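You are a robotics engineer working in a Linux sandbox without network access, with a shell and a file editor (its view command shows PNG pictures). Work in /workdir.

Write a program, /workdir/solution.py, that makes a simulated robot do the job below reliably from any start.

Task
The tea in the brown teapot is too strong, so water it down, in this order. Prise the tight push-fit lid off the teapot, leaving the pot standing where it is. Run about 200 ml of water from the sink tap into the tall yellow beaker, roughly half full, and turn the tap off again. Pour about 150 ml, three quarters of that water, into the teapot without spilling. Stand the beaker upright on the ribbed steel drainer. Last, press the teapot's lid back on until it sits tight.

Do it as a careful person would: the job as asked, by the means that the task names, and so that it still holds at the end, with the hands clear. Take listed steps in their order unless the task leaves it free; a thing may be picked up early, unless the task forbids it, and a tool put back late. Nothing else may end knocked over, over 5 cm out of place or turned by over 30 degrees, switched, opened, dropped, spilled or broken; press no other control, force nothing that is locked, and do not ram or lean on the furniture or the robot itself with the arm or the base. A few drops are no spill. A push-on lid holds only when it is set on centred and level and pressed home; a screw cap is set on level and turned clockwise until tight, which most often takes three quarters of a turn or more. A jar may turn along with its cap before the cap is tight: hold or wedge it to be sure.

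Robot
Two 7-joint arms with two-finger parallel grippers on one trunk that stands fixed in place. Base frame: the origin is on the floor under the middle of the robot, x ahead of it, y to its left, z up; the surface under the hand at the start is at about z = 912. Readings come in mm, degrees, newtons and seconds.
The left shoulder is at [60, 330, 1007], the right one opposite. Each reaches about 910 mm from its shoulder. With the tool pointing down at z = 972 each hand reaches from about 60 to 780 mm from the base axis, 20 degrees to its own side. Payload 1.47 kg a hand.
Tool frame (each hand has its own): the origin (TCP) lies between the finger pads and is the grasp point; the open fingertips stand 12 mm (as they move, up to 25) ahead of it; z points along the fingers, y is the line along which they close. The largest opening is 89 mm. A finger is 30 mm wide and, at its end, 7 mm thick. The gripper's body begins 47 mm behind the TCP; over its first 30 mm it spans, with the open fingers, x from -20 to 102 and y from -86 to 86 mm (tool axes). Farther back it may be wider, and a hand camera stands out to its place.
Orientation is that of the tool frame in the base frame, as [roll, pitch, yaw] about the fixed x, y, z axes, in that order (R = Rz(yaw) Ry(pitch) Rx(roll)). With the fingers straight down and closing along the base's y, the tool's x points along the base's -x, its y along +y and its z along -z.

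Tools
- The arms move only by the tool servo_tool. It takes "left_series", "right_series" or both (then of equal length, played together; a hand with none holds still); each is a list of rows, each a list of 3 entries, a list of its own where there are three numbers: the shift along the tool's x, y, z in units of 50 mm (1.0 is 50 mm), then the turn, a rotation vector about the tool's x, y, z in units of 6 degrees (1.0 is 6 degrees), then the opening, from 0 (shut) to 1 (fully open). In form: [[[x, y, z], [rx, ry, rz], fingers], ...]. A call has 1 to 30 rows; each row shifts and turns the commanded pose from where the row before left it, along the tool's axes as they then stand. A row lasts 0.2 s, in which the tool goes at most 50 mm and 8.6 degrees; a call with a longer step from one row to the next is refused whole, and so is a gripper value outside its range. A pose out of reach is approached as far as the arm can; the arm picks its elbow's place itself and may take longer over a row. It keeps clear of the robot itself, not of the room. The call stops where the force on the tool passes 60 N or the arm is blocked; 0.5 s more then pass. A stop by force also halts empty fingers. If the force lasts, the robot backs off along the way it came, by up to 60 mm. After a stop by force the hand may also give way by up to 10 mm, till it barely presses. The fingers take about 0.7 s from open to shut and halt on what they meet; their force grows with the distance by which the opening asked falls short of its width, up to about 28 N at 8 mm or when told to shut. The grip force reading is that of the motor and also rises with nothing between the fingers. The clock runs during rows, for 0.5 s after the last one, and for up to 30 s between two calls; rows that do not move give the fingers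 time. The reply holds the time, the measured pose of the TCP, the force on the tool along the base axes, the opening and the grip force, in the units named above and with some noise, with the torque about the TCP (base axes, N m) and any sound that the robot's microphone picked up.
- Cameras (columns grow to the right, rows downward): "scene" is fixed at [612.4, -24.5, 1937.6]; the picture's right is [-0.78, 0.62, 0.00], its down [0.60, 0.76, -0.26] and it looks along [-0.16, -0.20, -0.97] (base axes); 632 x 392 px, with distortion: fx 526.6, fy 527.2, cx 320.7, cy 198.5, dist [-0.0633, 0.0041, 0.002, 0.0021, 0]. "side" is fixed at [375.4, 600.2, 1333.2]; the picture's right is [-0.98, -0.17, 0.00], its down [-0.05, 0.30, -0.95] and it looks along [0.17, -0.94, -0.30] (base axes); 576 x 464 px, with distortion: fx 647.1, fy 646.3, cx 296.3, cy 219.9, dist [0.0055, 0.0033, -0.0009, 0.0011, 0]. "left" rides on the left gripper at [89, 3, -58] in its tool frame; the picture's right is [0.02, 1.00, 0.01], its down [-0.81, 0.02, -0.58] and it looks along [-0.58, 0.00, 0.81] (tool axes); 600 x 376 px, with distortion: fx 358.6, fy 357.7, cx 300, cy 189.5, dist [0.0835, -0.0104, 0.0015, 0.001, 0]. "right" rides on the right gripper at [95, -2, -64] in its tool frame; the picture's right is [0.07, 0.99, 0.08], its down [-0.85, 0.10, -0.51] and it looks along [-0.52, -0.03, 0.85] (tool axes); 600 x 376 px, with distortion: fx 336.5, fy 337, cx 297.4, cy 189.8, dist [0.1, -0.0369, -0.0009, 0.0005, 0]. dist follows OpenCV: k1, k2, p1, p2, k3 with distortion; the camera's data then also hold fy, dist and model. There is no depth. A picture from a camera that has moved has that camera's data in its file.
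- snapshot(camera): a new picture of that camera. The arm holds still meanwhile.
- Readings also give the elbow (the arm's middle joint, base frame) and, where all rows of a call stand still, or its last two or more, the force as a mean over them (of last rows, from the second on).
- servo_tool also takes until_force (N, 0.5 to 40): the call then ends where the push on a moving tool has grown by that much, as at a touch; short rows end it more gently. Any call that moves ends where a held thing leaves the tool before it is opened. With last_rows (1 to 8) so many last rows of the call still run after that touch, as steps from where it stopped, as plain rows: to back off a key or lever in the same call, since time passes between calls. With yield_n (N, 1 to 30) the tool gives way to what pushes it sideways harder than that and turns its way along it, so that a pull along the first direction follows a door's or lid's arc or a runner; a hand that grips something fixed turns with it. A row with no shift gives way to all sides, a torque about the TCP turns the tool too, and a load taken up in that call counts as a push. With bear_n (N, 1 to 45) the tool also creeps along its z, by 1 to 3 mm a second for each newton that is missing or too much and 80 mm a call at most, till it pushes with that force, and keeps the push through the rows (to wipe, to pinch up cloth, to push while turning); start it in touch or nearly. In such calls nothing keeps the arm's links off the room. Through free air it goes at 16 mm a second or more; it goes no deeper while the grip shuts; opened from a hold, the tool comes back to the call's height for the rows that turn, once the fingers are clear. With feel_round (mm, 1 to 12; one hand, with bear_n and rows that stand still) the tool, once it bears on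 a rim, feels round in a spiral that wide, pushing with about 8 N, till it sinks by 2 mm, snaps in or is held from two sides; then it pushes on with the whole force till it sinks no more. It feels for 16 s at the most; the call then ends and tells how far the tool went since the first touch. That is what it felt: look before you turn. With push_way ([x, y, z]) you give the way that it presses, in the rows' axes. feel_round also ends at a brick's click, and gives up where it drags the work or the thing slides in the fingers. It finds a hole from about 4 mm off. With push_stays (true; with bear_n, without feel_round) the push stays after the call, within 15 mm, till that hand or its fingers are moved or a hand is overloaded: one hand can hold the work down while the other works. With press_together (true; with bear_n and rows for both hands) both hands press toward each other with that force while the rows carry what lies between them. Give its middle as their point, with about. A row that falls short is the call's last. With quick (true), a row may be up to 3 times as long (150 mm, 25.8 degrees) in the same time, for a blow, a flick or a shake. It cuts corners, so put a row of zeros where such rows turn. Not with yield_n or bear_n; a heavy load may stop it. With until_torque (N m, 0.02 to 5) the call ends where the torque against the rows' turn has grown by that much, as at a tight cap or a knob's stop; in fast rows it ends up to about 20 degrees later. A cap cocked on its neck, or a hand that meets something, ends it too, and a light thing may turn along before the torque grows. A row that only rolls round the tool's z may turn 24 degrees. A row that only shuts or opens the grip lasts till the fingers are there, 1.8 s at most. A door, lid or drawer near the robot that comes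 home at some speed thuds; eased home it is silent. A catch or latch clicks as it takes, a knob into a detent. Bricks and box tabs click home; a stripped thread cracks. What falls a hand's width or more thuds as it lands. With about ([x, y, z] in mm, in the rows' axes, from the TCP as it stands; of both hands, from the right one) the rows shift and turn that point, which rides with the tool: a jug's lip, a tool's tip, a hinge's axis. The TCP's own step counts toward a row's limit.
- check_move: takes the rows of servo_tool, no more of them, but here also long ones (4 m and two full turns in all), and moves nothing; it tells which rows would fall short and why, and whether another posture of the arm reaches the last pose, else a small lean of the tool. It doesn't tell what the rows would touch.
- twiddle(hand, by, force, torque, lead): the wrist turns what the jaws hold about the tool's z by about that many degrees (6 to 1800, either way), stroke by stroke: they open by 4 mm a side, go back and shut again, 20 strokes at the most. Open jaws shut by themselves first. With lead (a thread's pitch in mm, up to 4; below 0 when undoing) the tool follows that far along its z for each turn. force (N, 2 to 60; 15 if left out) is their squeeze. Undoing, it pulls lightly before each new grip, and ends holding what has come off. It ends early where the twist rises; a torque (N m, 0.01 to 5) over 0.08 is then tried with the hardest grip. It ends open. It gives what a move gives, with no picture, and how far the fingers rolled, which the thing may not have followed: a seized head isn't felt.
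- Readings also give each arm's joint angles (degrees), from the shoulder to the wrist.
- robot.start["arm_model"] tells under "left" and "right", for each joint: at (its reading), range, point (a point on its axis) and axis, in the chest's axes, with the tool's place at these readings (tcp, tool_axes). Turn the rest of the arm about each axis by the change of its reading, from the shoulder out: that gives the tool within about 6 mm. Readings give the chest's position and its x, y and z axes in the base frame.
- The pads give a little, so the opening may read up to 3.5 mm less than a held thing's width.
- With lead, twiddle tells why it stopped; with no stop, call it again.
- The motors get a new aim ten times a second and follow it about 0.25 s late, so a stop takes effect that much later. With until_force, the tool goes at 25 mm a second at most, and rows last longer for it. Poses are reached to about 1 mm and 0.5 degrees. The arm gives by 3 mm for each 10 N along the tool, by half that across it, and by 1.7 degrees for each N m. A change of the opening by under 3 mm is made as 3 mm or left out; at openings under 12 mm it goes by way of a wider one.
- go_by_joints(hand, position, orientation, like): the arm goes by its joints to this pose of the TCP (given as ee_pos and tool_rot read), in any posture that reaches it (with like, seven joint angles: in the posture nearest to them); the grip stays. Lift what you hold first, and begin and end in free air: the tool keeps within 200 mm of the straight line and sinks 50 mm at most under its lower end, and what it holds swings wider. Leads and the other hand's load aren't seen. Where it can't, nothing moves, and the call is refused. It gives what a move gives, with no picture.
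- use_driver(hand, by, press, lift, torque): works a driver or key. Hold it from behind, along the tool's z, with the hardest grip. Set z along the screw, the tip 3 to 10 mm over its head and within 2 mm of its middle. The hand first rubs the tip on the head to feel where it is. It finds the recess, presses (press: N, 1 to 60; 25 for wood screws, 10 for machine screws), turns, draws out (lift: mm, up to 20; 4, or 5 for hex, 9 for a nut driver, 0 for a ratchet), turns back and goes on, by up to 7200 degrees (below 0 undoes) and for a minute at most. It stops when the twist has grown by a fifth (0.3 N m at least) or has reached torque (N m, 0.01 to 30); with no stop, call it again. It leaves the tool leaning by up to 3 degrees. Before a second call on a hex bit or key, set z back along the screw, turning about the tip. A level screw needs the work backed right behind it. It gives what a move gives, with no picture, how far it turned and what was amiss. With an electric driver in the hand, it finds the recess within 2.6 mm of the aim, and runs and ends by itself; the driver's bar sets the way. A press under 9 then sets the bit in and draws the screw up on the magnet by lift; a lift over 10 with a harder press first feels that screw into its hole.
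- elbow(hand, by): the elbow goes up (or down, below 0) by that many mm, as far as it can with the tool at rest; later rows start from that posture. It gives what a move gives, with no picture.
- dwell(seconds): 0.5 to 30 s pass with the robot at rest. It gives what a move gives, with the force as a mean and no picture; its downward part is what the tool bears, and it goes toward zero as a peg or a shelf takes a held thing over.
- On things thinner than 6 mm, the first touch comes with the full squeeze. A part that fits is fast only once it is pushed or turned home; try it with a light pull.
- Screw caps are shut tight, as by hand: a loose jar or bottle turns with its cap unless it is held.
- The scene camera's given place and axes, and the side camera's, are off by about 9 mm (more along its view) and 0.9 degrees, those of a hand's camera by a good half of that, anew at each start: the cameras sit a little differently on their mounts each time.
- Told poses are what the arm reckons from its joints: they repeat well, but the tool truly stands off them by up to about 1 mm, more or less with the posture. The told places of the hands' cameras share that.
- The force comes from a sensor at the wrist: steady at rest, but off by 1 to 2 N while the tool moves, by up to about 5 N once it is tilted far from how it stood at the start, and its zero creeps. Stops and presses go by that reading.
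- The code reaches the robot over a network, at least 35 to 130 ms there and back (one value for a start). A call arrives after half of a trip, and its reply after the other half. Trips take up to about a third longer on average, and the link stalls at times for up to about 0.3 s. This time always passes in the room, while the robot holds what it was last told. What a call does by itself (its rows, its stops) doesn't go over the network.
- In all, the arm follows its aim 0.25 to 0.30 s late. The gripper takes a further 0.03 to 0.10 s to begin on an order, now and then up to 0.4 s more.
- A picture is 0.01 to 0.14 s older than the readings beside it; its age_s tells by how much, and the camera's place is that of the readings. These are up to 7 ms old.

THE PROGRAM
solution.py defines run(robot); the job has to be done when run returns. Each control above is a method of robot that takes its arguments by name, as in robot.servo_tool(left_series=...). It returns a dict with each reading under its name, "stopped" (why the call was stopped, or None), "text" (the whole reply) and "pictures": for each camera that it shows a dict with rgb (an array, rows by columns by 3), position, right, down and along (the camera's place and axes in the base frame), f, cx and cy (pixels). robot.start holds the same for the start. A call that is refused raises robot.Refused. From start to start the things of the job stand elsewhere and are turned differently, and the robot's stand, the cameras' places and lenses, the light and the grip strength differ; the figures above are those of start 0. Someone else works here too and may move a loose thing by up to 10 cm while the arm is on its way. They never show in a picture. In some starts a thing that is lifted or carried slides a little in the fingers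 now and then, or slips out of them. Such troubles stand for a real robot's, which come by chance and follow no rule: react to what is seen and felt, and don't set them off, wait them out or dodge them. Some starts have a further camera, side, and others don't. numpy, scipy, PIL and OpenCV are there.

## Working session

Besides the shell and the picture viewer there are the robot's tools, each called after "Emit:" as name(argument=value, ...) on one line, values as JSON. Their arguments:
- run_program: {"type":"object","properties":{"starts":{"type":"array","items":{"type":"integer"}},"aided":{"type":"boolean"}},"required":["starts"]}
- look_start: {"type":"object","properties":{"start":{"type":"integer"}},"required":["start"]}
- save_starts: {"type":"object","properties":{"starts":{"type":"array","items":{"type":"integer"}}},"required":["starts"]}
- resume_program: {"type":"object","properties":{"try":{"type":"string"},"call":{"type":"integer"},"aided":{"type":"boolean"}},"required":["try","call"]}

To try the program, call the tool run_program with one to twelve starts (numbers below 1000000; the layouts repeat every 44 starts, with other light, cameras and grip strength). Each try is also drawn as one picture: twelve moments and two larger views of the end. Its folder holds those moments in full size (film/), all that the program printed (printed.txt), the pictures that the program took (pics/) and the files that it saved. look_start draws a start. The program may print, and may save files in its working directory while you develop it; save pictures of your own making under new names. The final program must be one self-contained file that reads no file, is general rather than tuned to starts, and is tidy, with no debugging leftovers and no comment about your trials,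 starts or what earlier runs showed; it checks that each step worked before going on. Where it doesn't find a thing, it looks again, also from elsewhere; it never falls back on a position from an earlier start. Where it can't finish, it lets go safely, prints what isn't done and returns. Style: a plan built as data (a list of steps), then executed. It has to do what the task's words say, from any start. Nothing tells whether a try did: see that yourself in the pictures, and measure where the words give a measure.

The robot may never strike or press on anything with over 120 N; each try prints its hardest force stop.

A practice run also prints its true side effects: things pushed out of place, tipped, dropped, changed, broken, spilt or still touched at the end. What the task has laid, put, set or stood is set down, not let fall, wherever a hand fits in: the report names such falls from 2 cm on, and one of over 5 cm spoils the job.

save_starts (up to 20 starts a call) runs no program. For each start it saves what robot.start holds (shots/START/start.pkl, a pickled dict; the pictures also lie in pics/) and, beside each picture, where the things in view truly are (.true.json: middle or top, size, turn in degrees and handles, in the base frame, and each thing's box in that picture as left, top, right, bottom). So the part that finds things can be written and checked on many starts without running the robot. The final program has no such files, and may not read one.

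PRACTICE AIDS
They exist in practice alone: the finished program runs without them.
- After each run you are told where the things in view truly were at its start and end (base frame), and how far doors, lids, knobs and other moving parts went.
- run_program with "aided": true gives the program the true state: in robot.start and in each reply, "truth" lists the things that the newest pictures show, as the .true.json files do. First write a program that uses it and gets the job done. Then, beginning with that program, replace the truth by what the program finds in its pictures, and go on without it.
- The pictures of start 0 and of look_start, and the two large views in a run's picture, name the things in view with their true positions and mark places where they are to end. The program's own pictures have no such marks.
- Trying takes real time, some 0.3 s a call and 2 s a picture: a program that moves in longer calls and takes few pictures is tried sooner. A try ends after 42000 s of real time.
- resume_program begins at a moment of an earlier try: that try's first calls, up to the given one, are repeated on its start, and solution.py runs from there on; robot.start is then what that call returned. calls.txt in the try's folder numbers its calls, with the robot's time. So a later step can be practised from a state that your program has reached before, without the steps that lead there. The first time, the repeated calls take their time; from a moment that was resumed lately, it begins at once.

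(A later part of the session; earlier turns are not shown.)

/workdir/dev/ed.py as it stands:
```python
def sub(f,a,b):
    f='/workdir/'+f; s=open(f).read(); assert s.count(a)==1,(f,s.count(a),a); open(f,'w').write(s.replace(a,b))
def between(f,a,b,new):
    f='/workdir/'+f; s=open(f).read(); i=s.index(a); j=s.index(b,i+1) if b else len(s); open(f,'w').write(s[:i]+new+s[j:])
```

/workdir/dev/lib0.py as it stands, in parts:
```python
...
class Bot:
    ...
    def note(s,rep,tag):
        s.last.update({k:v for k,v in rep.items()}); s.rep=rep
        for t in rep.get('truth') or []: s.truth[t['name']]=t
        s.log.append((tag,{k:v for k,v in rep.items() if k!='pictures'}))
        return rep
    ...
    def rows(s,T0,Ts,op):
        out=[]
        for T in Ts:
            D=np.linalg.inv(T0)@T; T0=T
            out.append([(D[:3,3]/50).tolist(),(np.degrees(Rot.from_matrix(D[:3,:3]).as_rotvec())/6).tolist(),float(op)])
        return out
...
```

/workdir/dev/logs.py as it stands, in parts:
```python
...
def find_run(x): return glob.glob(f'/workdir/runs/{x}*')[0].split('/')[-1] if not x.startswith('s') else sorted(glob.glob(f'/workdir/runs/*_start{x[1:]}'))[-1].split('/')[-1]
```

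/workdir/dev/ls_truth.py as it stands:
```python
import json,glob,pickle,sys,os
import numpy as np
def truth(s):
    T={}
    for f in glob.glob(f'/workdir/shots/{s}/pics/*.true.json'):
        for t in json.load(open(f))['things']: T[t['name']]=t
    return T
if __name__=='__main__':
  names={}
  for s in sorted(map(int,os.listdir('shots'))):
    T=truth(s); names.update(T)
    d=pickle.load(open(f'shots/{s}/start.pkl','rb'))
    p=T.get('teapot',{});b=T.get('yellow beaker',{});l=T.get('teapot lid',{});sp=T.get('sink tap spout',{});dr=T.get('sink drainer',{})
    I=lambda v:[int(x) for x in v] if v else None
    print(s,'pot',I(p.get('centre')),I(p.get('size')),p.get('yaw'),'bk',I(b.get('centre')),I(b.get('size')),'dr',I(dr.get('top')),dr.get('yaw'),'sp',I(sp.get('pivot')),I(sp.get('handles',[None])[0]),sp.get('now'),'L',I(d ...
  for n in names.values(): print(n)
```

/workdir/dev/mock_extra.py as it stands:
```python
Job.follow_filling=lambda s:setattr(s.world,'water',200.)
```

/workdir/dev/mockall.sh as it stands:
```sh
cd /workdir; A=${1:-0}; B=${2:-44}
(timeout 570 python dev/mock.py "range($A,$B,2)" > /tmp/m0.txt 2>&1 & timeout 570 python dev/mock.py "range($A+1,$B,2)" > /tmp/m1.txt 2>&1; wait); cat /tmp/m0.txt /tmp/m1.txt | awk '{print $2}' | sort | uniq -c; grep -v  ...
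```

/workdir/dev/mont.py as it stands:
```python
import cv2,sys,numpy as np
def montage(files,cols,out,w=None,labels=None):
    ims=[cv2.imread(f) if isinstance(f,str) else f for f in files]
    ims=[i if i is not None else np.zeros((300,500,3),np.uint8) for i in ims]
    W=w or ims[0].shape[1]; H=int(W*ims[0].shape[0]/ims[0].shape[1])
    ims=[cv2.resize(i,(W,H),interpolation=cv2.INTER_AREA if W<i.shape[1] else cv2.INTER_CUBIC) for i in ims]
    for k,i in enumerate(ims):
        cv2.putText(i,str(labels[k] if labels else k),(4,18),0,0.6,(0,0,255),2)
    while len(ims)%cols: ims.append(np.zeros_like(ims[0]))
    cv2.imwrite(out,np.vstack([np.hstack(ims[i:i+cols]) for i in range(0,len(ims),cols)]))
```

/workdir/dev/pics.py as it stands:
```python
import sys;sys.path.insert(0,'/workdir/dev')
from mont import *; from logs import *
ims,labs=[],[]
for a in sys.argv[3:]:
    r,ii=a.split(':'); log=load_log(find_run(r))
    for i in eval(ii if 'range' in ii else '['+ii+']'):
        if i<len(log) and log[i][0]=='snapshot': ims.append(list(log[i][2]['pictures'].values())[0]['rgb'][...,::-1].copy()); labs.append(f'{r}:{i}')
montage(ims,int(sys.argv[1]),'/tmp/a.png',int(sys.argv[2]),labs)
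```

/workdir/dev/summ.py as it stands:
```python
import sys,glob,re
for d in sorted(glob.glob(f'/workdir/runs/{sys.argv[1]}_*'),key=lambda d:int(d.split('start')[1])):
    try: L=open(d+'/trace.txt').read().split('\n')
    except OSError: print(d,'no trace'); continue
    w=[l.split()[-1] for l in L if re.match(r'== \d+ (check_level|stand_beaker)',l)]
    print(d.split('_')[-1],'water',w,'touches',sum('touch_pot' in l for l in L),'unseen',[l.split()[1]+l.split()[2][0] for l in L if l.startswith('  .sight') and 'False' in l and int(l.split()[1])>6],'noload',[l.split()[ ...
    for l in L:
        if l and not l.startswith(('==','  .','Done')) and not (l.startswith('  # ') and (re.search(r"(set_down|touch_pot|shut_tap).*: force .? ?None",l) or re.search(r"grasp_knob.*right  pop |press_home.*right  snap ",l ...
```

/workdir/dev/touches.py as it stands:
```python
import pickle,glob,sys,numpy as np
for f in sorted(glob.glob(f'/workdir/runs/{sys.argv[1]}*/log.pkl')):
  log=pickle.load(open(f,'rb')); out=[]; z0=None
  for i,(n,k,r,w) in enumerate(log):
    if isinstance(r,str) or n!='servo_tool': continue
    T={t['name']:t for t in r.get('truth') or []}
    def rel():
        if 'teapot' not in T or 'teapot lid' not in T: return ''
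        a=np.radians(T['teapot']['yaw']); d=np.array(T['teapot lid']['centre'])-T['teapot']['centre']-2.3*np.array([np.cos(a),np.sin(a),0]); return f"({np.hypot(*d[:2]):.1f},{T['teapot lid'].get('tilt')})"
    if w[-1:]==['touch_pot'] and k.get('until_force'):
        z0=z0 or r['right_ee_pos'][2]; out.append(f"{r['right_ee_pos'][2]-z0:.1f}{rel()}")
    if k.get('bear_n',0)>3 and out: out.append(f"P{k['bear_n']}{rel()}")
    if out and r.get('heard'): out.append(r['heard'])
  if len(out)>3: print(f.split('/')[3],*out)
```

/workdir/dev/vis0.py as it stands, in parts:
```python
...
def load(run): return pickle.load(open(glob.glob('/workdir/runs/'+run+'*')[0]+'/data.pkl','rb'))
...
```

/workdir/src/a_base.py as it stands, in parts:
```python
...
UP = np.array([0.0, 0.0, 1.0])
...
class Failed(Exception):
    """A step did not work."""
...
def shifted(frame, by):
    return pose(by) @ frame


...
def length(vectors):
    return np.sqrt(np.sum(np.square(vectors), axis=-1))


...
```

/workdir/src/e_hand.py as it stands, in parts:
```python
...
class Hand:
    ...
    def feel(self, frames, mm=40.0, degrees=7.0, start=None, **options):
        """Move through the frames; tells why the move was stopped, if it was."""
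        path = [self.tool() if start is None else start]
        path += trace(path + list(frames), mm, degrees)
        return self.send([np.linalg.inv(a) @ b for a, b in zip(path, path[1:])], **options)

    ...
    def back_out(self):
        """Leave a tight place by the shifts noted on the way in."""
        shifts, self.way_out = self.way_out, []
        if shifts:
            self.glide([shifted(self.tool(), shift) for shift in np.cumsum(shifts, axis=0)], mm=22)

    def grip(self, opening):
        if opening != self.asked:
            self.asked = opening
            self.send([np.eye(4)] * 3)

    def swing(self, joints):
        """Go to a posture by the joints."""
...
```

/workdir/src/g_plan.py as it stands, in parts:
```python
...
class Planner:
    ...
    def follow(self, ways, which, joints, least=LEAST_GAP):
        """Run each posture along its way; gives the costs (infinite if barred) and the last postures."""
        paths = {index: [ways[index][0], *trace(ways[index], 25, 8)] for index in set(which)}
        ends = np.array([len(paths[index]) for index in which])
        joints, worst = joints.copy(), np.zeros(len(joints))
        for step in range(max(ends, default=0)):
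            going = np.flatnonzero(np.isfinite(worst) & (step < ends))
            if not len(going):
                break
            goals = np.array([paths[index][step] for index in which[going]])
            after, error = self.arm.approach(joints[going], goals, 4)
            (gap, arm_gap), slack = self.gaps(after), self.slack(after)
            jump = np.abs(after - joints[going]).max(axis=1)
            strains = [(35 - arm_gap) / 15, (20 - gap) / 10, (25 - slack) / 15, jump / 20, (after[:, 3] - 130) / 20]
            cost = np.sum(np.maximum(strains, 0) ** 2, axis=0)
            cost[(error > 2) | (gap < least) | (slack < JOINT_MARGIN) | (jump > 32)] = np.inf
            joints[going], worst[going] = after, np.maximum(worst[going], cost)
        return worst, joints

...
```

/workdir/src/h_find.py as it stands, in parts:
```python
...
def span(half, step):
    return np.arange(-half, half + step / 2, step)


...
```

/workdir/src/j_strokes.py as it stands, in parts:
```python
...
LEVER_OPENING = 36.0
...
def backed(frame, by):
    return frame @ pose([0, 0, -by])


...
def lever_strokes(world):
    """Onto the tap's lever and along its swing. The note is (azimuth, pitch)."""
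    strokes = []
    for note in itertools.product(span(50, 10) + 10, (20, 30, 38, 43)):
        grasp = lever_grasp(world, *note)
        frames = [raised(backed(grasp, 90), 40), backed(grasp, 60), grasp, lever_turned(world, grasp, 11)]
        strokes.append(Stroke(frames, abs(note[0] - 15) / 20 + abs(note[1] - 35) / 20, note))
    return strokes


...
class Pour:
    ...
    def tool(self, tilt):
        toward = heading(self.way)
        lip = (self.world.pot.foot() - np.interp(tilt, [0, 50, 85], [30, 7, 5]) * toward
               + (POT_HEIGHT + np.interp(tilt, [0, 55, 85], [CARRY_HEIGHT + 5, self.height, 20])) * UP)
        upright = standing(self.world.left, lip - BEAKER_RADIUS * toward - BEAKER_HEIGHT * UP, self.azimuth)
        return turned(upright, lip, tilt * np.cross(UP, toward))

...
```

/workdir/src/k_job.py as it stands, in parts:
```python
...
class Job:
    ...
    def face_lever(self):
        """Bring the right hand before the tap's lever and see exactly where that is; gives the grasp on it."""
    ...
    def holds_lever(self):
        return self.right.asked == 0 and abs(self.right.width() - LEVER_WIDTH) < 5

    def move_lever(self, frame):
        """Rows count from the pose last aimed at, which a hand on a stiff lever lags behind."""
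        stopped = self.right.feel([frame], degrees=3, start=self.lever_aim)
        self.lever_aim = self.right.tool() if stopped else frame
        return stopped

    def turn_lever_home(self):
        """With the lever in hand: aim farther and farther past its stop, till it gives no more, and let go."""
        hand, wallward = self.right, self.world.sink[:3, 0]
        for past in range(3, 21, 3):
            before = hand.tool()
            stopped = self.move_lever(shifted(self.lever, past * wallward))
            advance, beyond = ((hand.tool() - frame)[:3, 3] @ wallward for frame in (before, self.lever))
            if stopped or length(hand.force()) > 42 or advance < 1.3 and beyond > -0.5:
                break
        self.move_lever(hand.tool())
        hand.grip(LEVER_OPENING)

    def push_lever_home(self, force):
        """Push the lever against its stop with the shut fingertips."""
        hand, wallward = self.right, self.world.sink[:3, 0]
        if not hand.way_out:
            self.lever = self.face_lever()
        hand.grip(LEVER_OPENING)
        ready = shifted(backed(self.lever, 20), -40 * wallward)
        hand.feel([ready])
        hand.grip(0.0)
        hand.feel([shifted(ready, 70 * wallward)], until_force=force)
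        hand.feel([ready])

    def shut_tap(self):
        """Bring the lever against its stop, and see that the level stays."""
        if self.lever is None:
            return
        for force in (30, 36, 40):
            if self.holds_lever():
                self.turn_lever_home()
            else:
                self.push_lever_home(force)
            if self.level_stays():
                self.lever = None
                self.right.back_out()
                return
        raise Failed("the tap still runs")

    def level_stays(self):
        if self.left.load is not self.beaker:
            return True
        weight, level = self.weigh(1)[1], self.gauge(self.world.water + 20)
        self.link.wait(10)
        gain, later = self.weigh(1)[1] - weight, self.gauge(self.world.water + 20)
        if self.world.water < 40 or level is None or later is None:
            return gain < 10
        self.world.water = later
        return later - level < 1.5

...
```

```bash
cd /workdir; python dev/summ.py 032 | grep -v "#posture\|#drift" | uniq -c | cut -c5-200; python dev/events.py 032 | grep " " | cut -c1-250; python dev/touches.py 032; grep -c "#posture\|#drift" runs/032*/trace.txt | cut -d: -f2 | tr '\n' ' '
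```

```text
  1 start16 water ['199', '57'] touches 1 unseen [] noload [] nogauge 0
  1         # 136 ['touch_pot'] servo_tool right stopped in row 9 (right hand): force l snap [0.1, -0.3, -1.9]
  1 start19 water ['199', '59'] touches 1 unseen [] noload [] nogauge 0
  1         # 93 ['move_lever'] servo_tool right stopped in row 1 (right hand): the held thing left the tool; the commanded pose is now the measured one None [-0.3, 0.5, 0.2]
  1         # 97 ['push_lever_home'] servo_tool right stopped in row 2 (right hand): force l None [-5.1, -2.0, 1.1]
  1       run 200 ml of water into the beaker and turn the tap off: the lever slipped out of the fingers
  1 start20 water ['198'] touches 0 unseen ['109t', '120t', '131t', '142t', '152t'] noload [] nogauge 0
  1       run 200 ml of water into the beaker and turn the tap off: the beaker is not where it was
  5       pour three quarters of the water into the teapot: the teapot is not where it was
  1       Not done: pour three quarters of the water into the teapot; stand the beaker on the drainer; press the lid back on
  1 start21 water ['198', '44'] touches 1 unseen [] noload [] nogauge 0
  1 start23 water ['199', '55'] touches 1 unseen [] noload [] nogauge 0
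  1       prise the lid off the teapot: the lid slid in the fingers
  1         # 145 ['touch_pot'] servo_tool right stopped in row 9 (right hand): force l snap [-1.4, 1.0, -1.4]
  1 start24 water ['258', '81'] touches 1 unseen [] noload [] nogauge 7
  1       prise the lid off the teapot: the lid slid in the fingers
  1 start25 water ['207', '49'] touches 1 unseen [] noload [] nogauge 0
  1 start26 water [] touches 0 unseen [] noload [] nogauge 0
  1       prise the lid off the teapot: the lid slid in the fingers
  4       prise the lid off the teapot: the teapot is not where it was
  2       set the lid down: the teapot is not where it was
  1       Not done: prise the lid off the teapot; run 200 ml of water into the beaker and turn the tap off; pour three quarters of the water into the teapot; stand the beaker on th
  1 start27 water ['192', '40'] touches 1 unseen [] noload [] nogauge 0
  1 start28 water ['205', '45'] touches 1 unseen [] noload [] nogauge 0
  1       run 200 ml of water into the beaker and turn the tap off: the beaker is not where it was
  1 start29 water ['197', '54'] touches 1 unseen [] noload [] nogauge 0
  1 start30 water ['197', '52'] touches 1 unseen [] noload [] nogauge 0
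  1       run 200 ml of water into the beaker and turn the tap off: the beaker is not where it was
start20 39:pick_beaker_up:beaker moved[6, -60, 1] 104:reach:beaker slid[2, -1, 3]t2w66
start21 47:hold_under_tap:beaker slid[7, 0, -2]t2w66
start23 23:grasp_knob:lid slid[0, -1, 10]t0w24 96:reach:beaker slid[3, 0, 1]t2w66
start26 26:grasp_knob:lid slid[0, 0, 7]t0w25
start28 45:pick_beaker_up:beaker moved[2, -55, 0] 122:reach:beaker slid[6, 1, -3]t2w66
start30 42:pick_beaker_up:beaker moved[55, -31, 0] 44:look_at:beaker moved[6, -4, 0]
1 2 0 0 1 1 1 1 0 1 3 0 
```

```bash
cd /workdir && cat > dev/lever.py <<'EOF'
import pickle,sys,numpy as np
sys.path.insert(0,'/workdir/dev'); from logs import find_run
np.set_printoptions(precision=1,suppress=True,linewidth=250)
for s in sys.argv[1:]:
  log=pickle.load(open(f'/workdir/runs/{find_run(s)}/log.pkl','rb')); p0=None; print(s)
  for i,(n,k,r,w) in enumerate(log):
    if n=='servo_tool' and 'run_water' in w and 'face_lever' not in w:
        p=np.array(r['right_ee_pos']); p0=p if p0 is None else p0; T={t['name']:t for t in r.get('truth') or []}.get('sink tap lever',{})
        print(' ',i,r['t'],w[-2][:6] if len(w)>1 else '',p-p0,np.array(r['right_tool_rot']).round(),np.array(r['right_contact_force']).round(),r['right_grip_width'],r['right_grasp_force'],{a:b for a,b in T.items() if a in('at','turned','value','angle')} or '',(r['stopped'] or '')[30:50])
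EOF
python dev/lever.py s19 s25 s29 | tr -s ' '; python - <<'EOF'
import pickle
log=pickle.load(open('/workdir/runs/032_start19/log.pkl','rb'))
print([t for x in log if not isinstance(x[2],str) for t in x[2].get('truth') or [] if t['name']=='sink tap lever'][5])
EOF
```

```text
s19
 58 92.0 [0. 0. 0.] [-180. -52. 13.] [1. 0. 0.] 36.0 0.0 
 59 93.6 [ 0.4 -1.2 0.6] [-177. -52. 10.] [-0. -3. 1.] 12.4 27.9 
 61 96.2 follow [-1.5 -1.6 -0.6] [-179. -58. 12.] [18. 4. -0.] 13.2 28.0 
 65 103.5 follow [-4.4 -1.9 -1.3] [-179. -60. 11.] [18. 5. 1.] 12.8 28.2 
 69 110.5 follow [-6.5 -2.2 -1.7] [-180. -62. 12.] [22. 6. 0.] 13.2 28.2 
 73 117.5 follow [-9.4 -2.9 -2.4] [179. -64. 13.] [21. 4. 1.] 13.2 27.4 
 77 124.6 follow [-12.2 -3.3 -3. ] [178. -66. 14.] [20. 4. 0.] 13.2 27.9 
 81 131.6 follow [-15. -4. -3.8] [175. -68. 16.] [19. 4. 0.] 12.8 27.4 
 85 138.6 follow [-18.5 -4.9 -4.6] [173. -69. 18.] [18. 3. 1.] 12.4 27.8 
 89 145.6 follow [-21. -5.5 -5.3] [171. -71. 20.] [19. 3. 1.] 12.0 27.5 
 93 152.9 follow [-32.7 -1.4 -8.4] [167. -73. 25.] [-0. 0. 0.] 0.0 22.6 the held thing left
 94 154.5 shut_t [-32.6 -1.6 -8.4] [167. -73. 25.] [-0. 0. 0.] 36.0 0.1 
 95 155.9 shut_t [-54.8 -5.1 13.4] [-180. -52. 12.] [0. 0. 0.] 36.0 0.0 
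 96 157.3 shut_t [-54.6 -5.3 13.3] [-180. -52. 12.] [0. 0. 0.] 0.0 22.5 
 97 159.8 shut_t [-25.4 -4.9 13.3] [180. -51. 12.] [-5. -2. 1.] 0.0 22.8 the force on the to
 98 160.8 shut_t [-53.3 -5.2 12.3] [-180. -53. 12.] [-0. 1. 0.] 0.0 22.5 
 104 176.5 run_wa [-122.8 -19.8 107.3] [-180. -52. 12.] [0. 0. 0.] 0.0 22.9 
 113 191.7 [ 1. -0.2 -0.6] [-180. -52. 12.] [0. 0. 0.] 36.0 0.0 
 114 193.3 [ 0.2 -1.2 -0.6] [-177. -52. 10.] [ 0. -2. 0.] 12.4 27.9 
 116 195.8 follow [-1.7 -1.6 -1.5] [-179. -58. 11.] [18. 4. 0.] 12.8 27.9 
 120 202.8 follow [-3.6 -1.6 -2. ] [-179. -60. 11.] [20. 5. 0.] 13.2 27.5 
 124 209.8 follow [-5.8 -2. -2.8] [180. -62. 12.] [21. 6. -0.] 13.2 27.9 
 128 216.8 follow [-9.7 -3.1 -3.2] [178. -64. 14.] [21. 5. 0.] 13.2 27.9 
 132 223.8 follow [-12.2 -3.3 -4. ] [178. -66. 14.] [21. 5. -0.] 13.2 28.0 
 136 230.9 follow [-14.8 -3.8 -4.6] [175. -68. 16.] [19. 4. -0.] 13.2 27.8 
 140 237.8 follow [-17.8 -4.5 -5. ] [173. -69. 18.] [18. 3. 0.] 12.8 27.4 
 144 244.8 follow [-20.8 -5.2 -6.2] [171. -71. 20.] [17. 3. 1.] 12.0 27.3 
 169 288.4 turn_l [-5.5 -2.6 1.5] [-178. -52. 11.] [-27. -14. 2.] 12.4 28.1 
 170 289.3 turn_l [-2.9 -1.9 1.1] [-178. -52. 11.] [-26. -13. 2.] 12.4 27.9 
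 171 290.1 turn_l [ 1.4 -1.2 1. ] [-177. -52. 10.] [-24. -11. 2.] 12.4 28.0 
 172 290.9 turn_l [ 3.9 -0.7 0.9] [-177. -52. 10.] [-24. -11. 2.] 12.4 28.2 
 173 291.7 turn_l [7.9 0.1 0.5] [-178. -52. 11.] [-21. -10. 1.] 12.8 27.7 
 174 292.5 turn_l [10.1 0.7 0.6] [-178. -52. 11.] [-21. -9. 1.] 12.8 27.5 
 175 293.3 turn_l [10.1 0.6 0.5] [-176. -52. 10.] [ 2. -1. 1.] 12.0 27.6 
 176 294.7 shut_t [ 8.5 0.8 -0.1] [-178. -52. 11.] [0. 0. 0.] 36.4 0.1 
 182 310.6 run_wa [-60.4 -14.2 94.6] [-178. -52. 11.] [0. 0. 0.] 36.4 0.0 
s25
 53 85.2 [0. 0. 0.] [-180. -52. 8.] [ 0. 0. -1.] 35.9 0.1 
 54 86.8 [ 0.3 -0.9 0.1] [-177. -52. 5.] [ 1. -2. -1.] 12.5 28.3 
 56 89.3 follow [-2.4 -1.3 -0.7] [-178. -58. 6.] [19. 2. -1.] 12.7 27.5 
 60 96.2 follow [-5.4 -1.2 -1.1] [-179. -60. 6.] [21. 1. -1.] 12.7 27.7 
 64 103.1 follow [-7.9 -0.9 -1.8] [-179. -61. 7.] [21. 1. -1.] 12.7 28.0 
 86 152.7 turn_l [-5.1 -1. 0. ] [-177. -52. 5.] [-24. -8. 1.] 12.0 27.5 
 87 153.4 turn_l [-1.6 -0.6 -0.3] [-177. -52. 5.] [-22. -7. 0.] 12.0 27.5 
 88 154.2 turn_l [ 0.8 -0.4 -0.2] [-177. -52. 6.] [-22. -7. 1.] 12.0 28.1 
 89 155.0 turn_l [ 3.8 0.1 -0.3] [-177. -52. 6.] [-22. -6. -0.] 12.0 27.9 
 90 155.8 turn_l [ 7.6 0.3 -0.4] [-178. -52. 6.] [-21. -5. -0.] 12.5 28.1 
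 91 156.6 turn_l [10.5 0.6 -0.6] [-178. -52. 7.] [-21. -5. 0.] 12.5 27.3 
 92 157.4 turn_l [10.6 0.5 -0.6] [-177. -52. 6.] [-0. -2. -0.] 12.0 27.6 
 93 158.8 shut_t [10.6 1. -0.8] [-178. -51. 6.] [ 0. 0. -1.] 36.4 0.1 
 99 175.2 run_wa [-60.1 -7.6 93.3] [-178. -51. 6.] [ 0. -0. -1.] 36.4 0.1 
s29
 58 100.2 [0. 0. 0.] [-180. -52. 7.] [1. 0. 0.] 36.0 0.0 
 59 101.8 [ 0.4 -0.8 -1.5] [-177. -52. 5.] [ 1. -2. 0.] 12.2 28.3 
 61 104.4 follow [-8.1 -0.6 -2.5] [-178. -57. 6.] [ 3. -2. 0.] 12.2 27.9 
 75 128.9 turn_l [ 0. -0.5 -0.6] [-177. -52. 6.] [-8. -5. 1.] 12.2 27.8 
 76 129.7 turn_l [ 0.7 -0.5 -0.6] [-177. -51. 6.] [-12. -6. 1.] 12.2 27.3 
 77 130.4 turn_l [ 1. -0.7 -0.6] [-175. -51. 4.] [5. 0. 0.] 11.5 27.5 
 78 132.5 shut_t [ 1. -0.8 -0.6] [-175. -51. 4.] [1. 1. 0.] 36.0 0.1 
 84 148.4 run_wa [-71.4 -8.1 93.9] [-177. -51. 6.] [0. 1. 0.] 36.0 0.0 
{'name': 'sink tap lever', 'centre': [778.0, -24.0, 982.0], 'handles': [[778.0, -29.0, 1047.0]], 'moves': 'turns', 'axis': [0.04, -1.0, 0.0], 'pivot': [777.0, -10.0, 962.0], 'now': 0.0, 'shut_open': [0.0, 40.0]}
```

```bash
cd /workdir && cat > /tmp/e.py <<'EOF'
from ed import *
sub('src/j_strokes.py','itertools.product(span(50, 10) + 10, (20, 30, 38, 43))','itertools.product(range(-10, 85, 8), (10, 20, 30, 38, 45, 55))')
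sub('src/j_strokes.py','abs(note[0] - 15) / 20 + abs(note[1] - 35) / 20','((note[0] - 70) / 15) ** 2 + abs(note[1] - 30) / 30')
sub('src/j_strokes.py','''"""Onto the tap's lever and along its swing. The note is (azimuth, pitch)."""''','''"""Onto the tap's lever and along its swing. The note is (azimuth, pitch).

    From the side the pads drive a stiff lever by their faces, where from the front it would slip.
    """''')
EOF
PYTHONPATH=dev python /tmp/e.py; bash dev/mockall.sh; sort -n /tmp/m0.txt /tmp/m1.txt | sed -E 's/ .*face_lever([^ ]*).*/:\1/' | tr '\n' ' '
```

```text
      5 FAIL
     39 ok
/tmp/m0.txt:4 FAIL run_water ['shut_tap', 'back_out']: the right hand did not get there: it fell short t100 c50 p19 sw6 wet0 cpu3 approach_be[-90,15]0.6 face_lever[46,38]2.3
/tmp/m0.txt:42 FAIL run_water ['shut_tap', 'back_out']: the right hand did not get there: it fell short t103 c52 p19 sw14 wet0 cpu3 approach_be[0,15]0.3 face_lever[46,38]2.2
/tmp/m1.txt:9 FAIL run_water ['shut_tap', 'back_out']: the right hand did not get there: it fell short t97 c47 p19 sw6 wet0 cpu3 approach_be[-105,15]0.5 face_lever[54,38]2.0
/tmp/m1.txt:15 FAIL run_water ['shut_tap', 'back_out']: the right hand did not get there: it fell short t100 c49 p19 sw10 wet0 cpu3 approach_be[-15,15]1.1 face_lever[54,38]2.0
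/tmp/m1.txt:27 FAIL run_water ['shut_tap', 'back_out']: the right hand did not get there: it fell short t91 c46 p19 sw2 wet0 cpu3 approach_be[-75,15]0.5 face_lever[54,38]1.2
0:[54,38]1.7 1:[54,38]1.8 2:[54,38]2.2 3:[54,38]2.1 4:[46,38]2.3 5:[38,30]1.2 6:[54,38]1.5 7:[54,38]1.1 8:[54,30]1.9 9:[54,38]2.0 10:[54,30]0.7 11:[54,38]2.3 12:[54,38]2.6 13:[54,38]2.7 14:[54,30]2.3 15:[54,38]2.0 16:[54,38]1.2 17:[54,38]2.8 18:[46,38]1.8 19:[54,30]2.5 20:[54,38]3.5 21:[54,38]2.0 22:[46,38]1.8 23:[54,30]1.3 24:[54,30]1.3 25:[54,38]2.3 26:[54,38]1.3 27:[54,38]1.2 28:[54,30]1.5 29:[46,30]0.8 30:[46,38]1.6 31:[54,38]1.3 32:[54,38]2.6 33:[46,30]1.3 34:[54,38]0.8 35:[54,38]3.0 36:[54,30]1.4 37:[54,30]1.9 38:[54,38]3.1 39:[54,38]3.0 40:[54,38]2.8 41:[54,38]1.5 42:[46,38]2.2 43:[54,38]2.7 
```

```bash
cd /workdir && python - <<'EOF'
import pickle,glob,json,numpy as np
LAY=pickle.load(open('dev/layouts.pkl','rb')); rows=[]
for d in glob.glob('shots/*'):
    n=int(d.split('/')[1])
    if n>=44: continue
    S=np.linalg.inv(LAY[n]['sink']); seen={}
    for f in glob.glob(d+'/pics/*.true.json')+glob.glob(d+'/*.true.json'):
        J=json.load(open(f))
        for t in (J if isinstance(J,list) else J.get('things',[])):
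            if 'centre' in t and 'size' in t: seen[t['name'],tuple(t['centre'])]=t
    for t in seen.values():
        c=S[:3,:3]@t['centre']+S[:3,3]
        if c[0]>-20 and -330<c[1]<60 and 'tap' not in t['name']: rows.append((round(c[0]-max(t['size'][:2])/2),n,t['name'],c.round().astype(int).tolist(),t['size']))
import collections
b=collections.defaultdict(list)
for r in sorted(rows): b[r[2]].append(r)
for k,v in b.items(): print(len(v),v[0], 'y',min(x[3][1] for x in v),max(x[3][1] for x in v))
EOF
python dev/mock.py "[13,20]" v | grep face_lever | cut -c1-250; python dev/pics.py 2 600 s13:63 s29:57 s25:52 s19:57
```

```text
   face_lever right [54, 38] 2.7 [ 38.7  34.6 -47.2  69.9  73.3  61.  -71.5] swings 0 0.4 ((13, 'curtain', '[ 93   5 -80  25]', '9/13'), 0)
13 ok t169 c84 p36 sw0 wet0 cpu6 approach_be[-60,15]0.5 face_lever[54,38]2.7 pour[-60,-45,44]2.7 grasp_knob[37,0]3.0
   face_lever right [54, 38] 3.5 [ 12.1  18.7 -13.5  81.9  53.6  52.2 -71.2] swings 2 0.6 ((12, 'teapot', '[-42   0 -92  22]', '12/13'), 0)
20 ok t184 c88 p36 sw6 wet0 cpu7 approach_be[-90,15]0.5 face_lever[54,38]3.5 pour[-45,65,44]5.1 grasp_knob[-53,36]3.0
```

View /tmp/a.png

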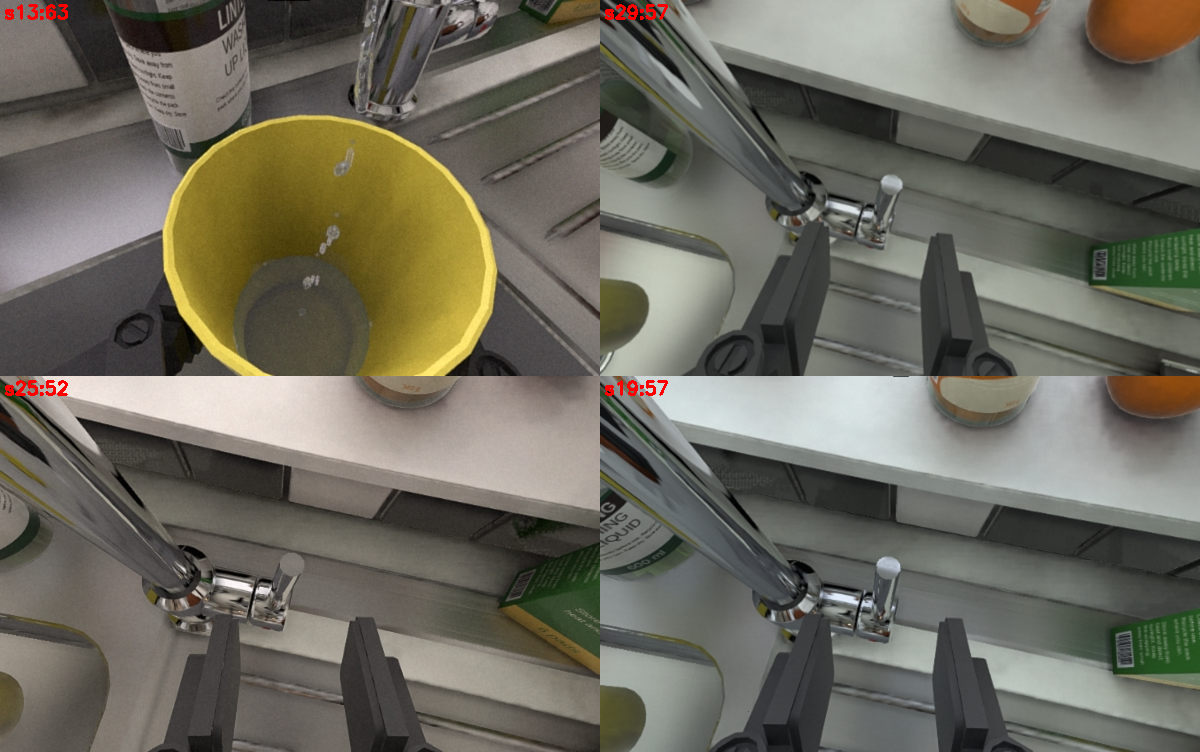

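```bash
cd /workdir && cat > /tmp/e.py <<'EOF'
from ed import *
sub('src/g_plan.py','jump / 20, (after[:, 3] - 130) / 20]','jump / 20,\n                       (after[:, 3] - 130) / 20, (55 - after[:, 3]) / 10]')
sub('src/j_strokes.py','range(-10, 85, 8), (10, 20, 30, 38, 45, 55)','range(0, 70, 6), (20, 30, 38, 44)')
between('src/k_job.py','    def turn_lever_home(self):','    def level_stays','''    def turn_lever_home(self):
        """Aim the held lever farther and farther past its stop, then let go; tells whether it gave no more."""
        hand, wallward = self.right, self.world.sink[:3, 0]
        home = False
        for past in range(3, 18, 3):
            before = hand.tool()
            stopped = self.move_lever(shifted(self.lever, past * wallward))
            advance, beyond = ((hand.tool() - frame)[:3, 3] @ wallward for frame in (before, self.lever))
            home = advance < 1.3 and beyond > -1.5
            if home or stopped or length(hand.force()) > 45:
                break
        hand.grip(LEVER_OPENING)
        hand.feel([self.lever])
        return home

    def push_lever_home(self, force):
        """Push the lever against its stop with the side of the shut fingers; tells whether they met it."""
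        hand, wallward = self.right, self.world.sink[:3, 0]
        if not hand.way_out:
            self.lever = self.face_lever()
        ready = shifted(self.lever, 8 * UP - 45 * wallward)
        hand.grip(LEVER_OPENING)
        hand.feel([backed(self.lever, 45)])
        hand.grip(0.0)
        hand.feel([backed(ready, 30), ready], until_force=8)
        met = hand.feel([shifted(ready, 55 * wallward)], mm=2, until_force=force)
        hand.feel([ready, backed(self.lever, 45)])
        return bool(met)

    def shut_tap(self):
        """Bring the lever against its stop, and see that the level stays."""
        if self.lever is None:
            return
        for force in (30, 36, 40):
            home = self.turn_lever_home() if self.holds_lever() else self.push_lever_home(force)
            if (home or force == 40) and self.level_stays():
                self.lever = None
                self.right.back_out()
                return
        raise Failed("the tap still runs")

''')
EOF
PYTHONPATH=dev python /tmp/e.py; grep "gauge\|load" runs/032_start24/trace.txt | sed -n '5,40p' | cut -c1-110; python dev/pics.py 3 520 "s24:range(60,100)"
```

```text
  .load 56 beaker 1 True [-75.3   0.   21.7] 106.4 lean 1.5 (array([ 0.4, -0.2, -0.6]), 0)
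  .load 74 beaker 1 True [-75.1  -0.1  22. ] 106.4 lean 0.4 (array([ 1.2, -0.2, -0. ]), 1)
  .gauge 74 126.8 exp 74 None [ 1.  -2.3  1.1]
  .load 76 beaker 1 True [-75.1  -0.   22. ] 106.3 lean 0.4 (array([ 1.2, -0.3, -0.1]), 1)
  .gauge 76 131.5 exp 104 None [ 0.9 -2.3  1.2]
  .load 78 beaker 1 True [-75.1  -0.   22.2] 106.5 lean 0.5 (array([ 1.2, -0.3, -0.2]), 1)
  .gauge 78 136.1 exp 132 None [ 0.8 -2.4  1.2]
  .load 80 beaker 1 True [-75.   -0.   22.1] 106.5 lean 0.5 (array([ 1.2, -0.3, -0.2]), 1)
  .gauge 80 140.3 exp 153 None [ 0.6 -2.3  1.1]
  .load 82 beaker 1 True [-75.   -0.   22.1] 106.5 lean 0.4 (array([ 1.2, -0.3, -0.2]), 1)
  .gauge 82 143.2 exp 170 None [ 0.7 -2.4  1.1]
  .load 84 beaker 1 True [-75.1   0.   22.1] 106.4 lean 0.4 (array([ 1.2, -0.3, -0.3]), 1)
  .gauge 84 145.2 exp 182 None [ 0.8 -2.2  1.1]
  .load 86 beaker 1 True [-75.1   0.   22.1] 106.4 lean 0.4 (array([ 1.2, -0.4, -0.3]), 1)
  .gauge 86 146.3 exp 189 None [ 0.8 -2.3  1.1]
  .load 93 beaker 1 True [-75.    0.1  22.2] 106.4 lean 0.4 (array([ 1.1, -0.1, -0.3]), 1)
  .gauge 93 152.8 exp 209 258.5 [-0.7  0.6  1.2]
  .load 96 beaker 1 True [-74.9   0.1  22.2] 106.4 lean 0.4 (array([ 1.1, -0.1, -0.3]), 1)
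  .gauge 96 165.0 exp 209 258.5 [-0.7  0.6  1.2]
  .load 106 beaker 2 True [-74.9  -1.5  19.2] 104.2 lean 2.4 (array([0.3, 0.4, 0.4]), 2)
  .load 109 beaker 2 True [-74.8   0.3  18.8] 104.7 lean 28.6 (array([0.1, 0.6, 1.9]), 29)
  .load 112 beaker 2 True [-74.6   0.1  19.6] 105.0 lean 50.0 (array([0.1, 0.4, 0.1]), 50)
  .load 117 beaker 1 True [-74.4   0.1  21. ] 105.5 lean 49.9 (array([ 0.2, -0.1,  0.5]), 50)
  .gauge 117 199.7 exp 102 97.8 [-0.6  0.5  1. ]
  .load 122 beaker 1 True [-74.3   0.3  21. ] 105.6 lean 50.1 (array([ 0.2, -0.2, -0. ]), 50)
  .gauge 122 208.8 exp 102 81.4 [-0.4  0.3  1. ]
  .load 126 beaker 1 True [-73.8   0.3  21.1] 105.9 lean 0.6 (array([ 0.4, -0.4,  1.2]), 1)
  .load 128 beaker 1 True [-74.    0.3  21.4] 106.0 lean 0.3 (array([ 0.3, -1.3,  0.5]), 1)
  .load 147 lid 1 True [-0.8  0.1 42. ] -179.3 lean 0.8 (array([ 0.6,  0.4, -1.7]), 0)
```

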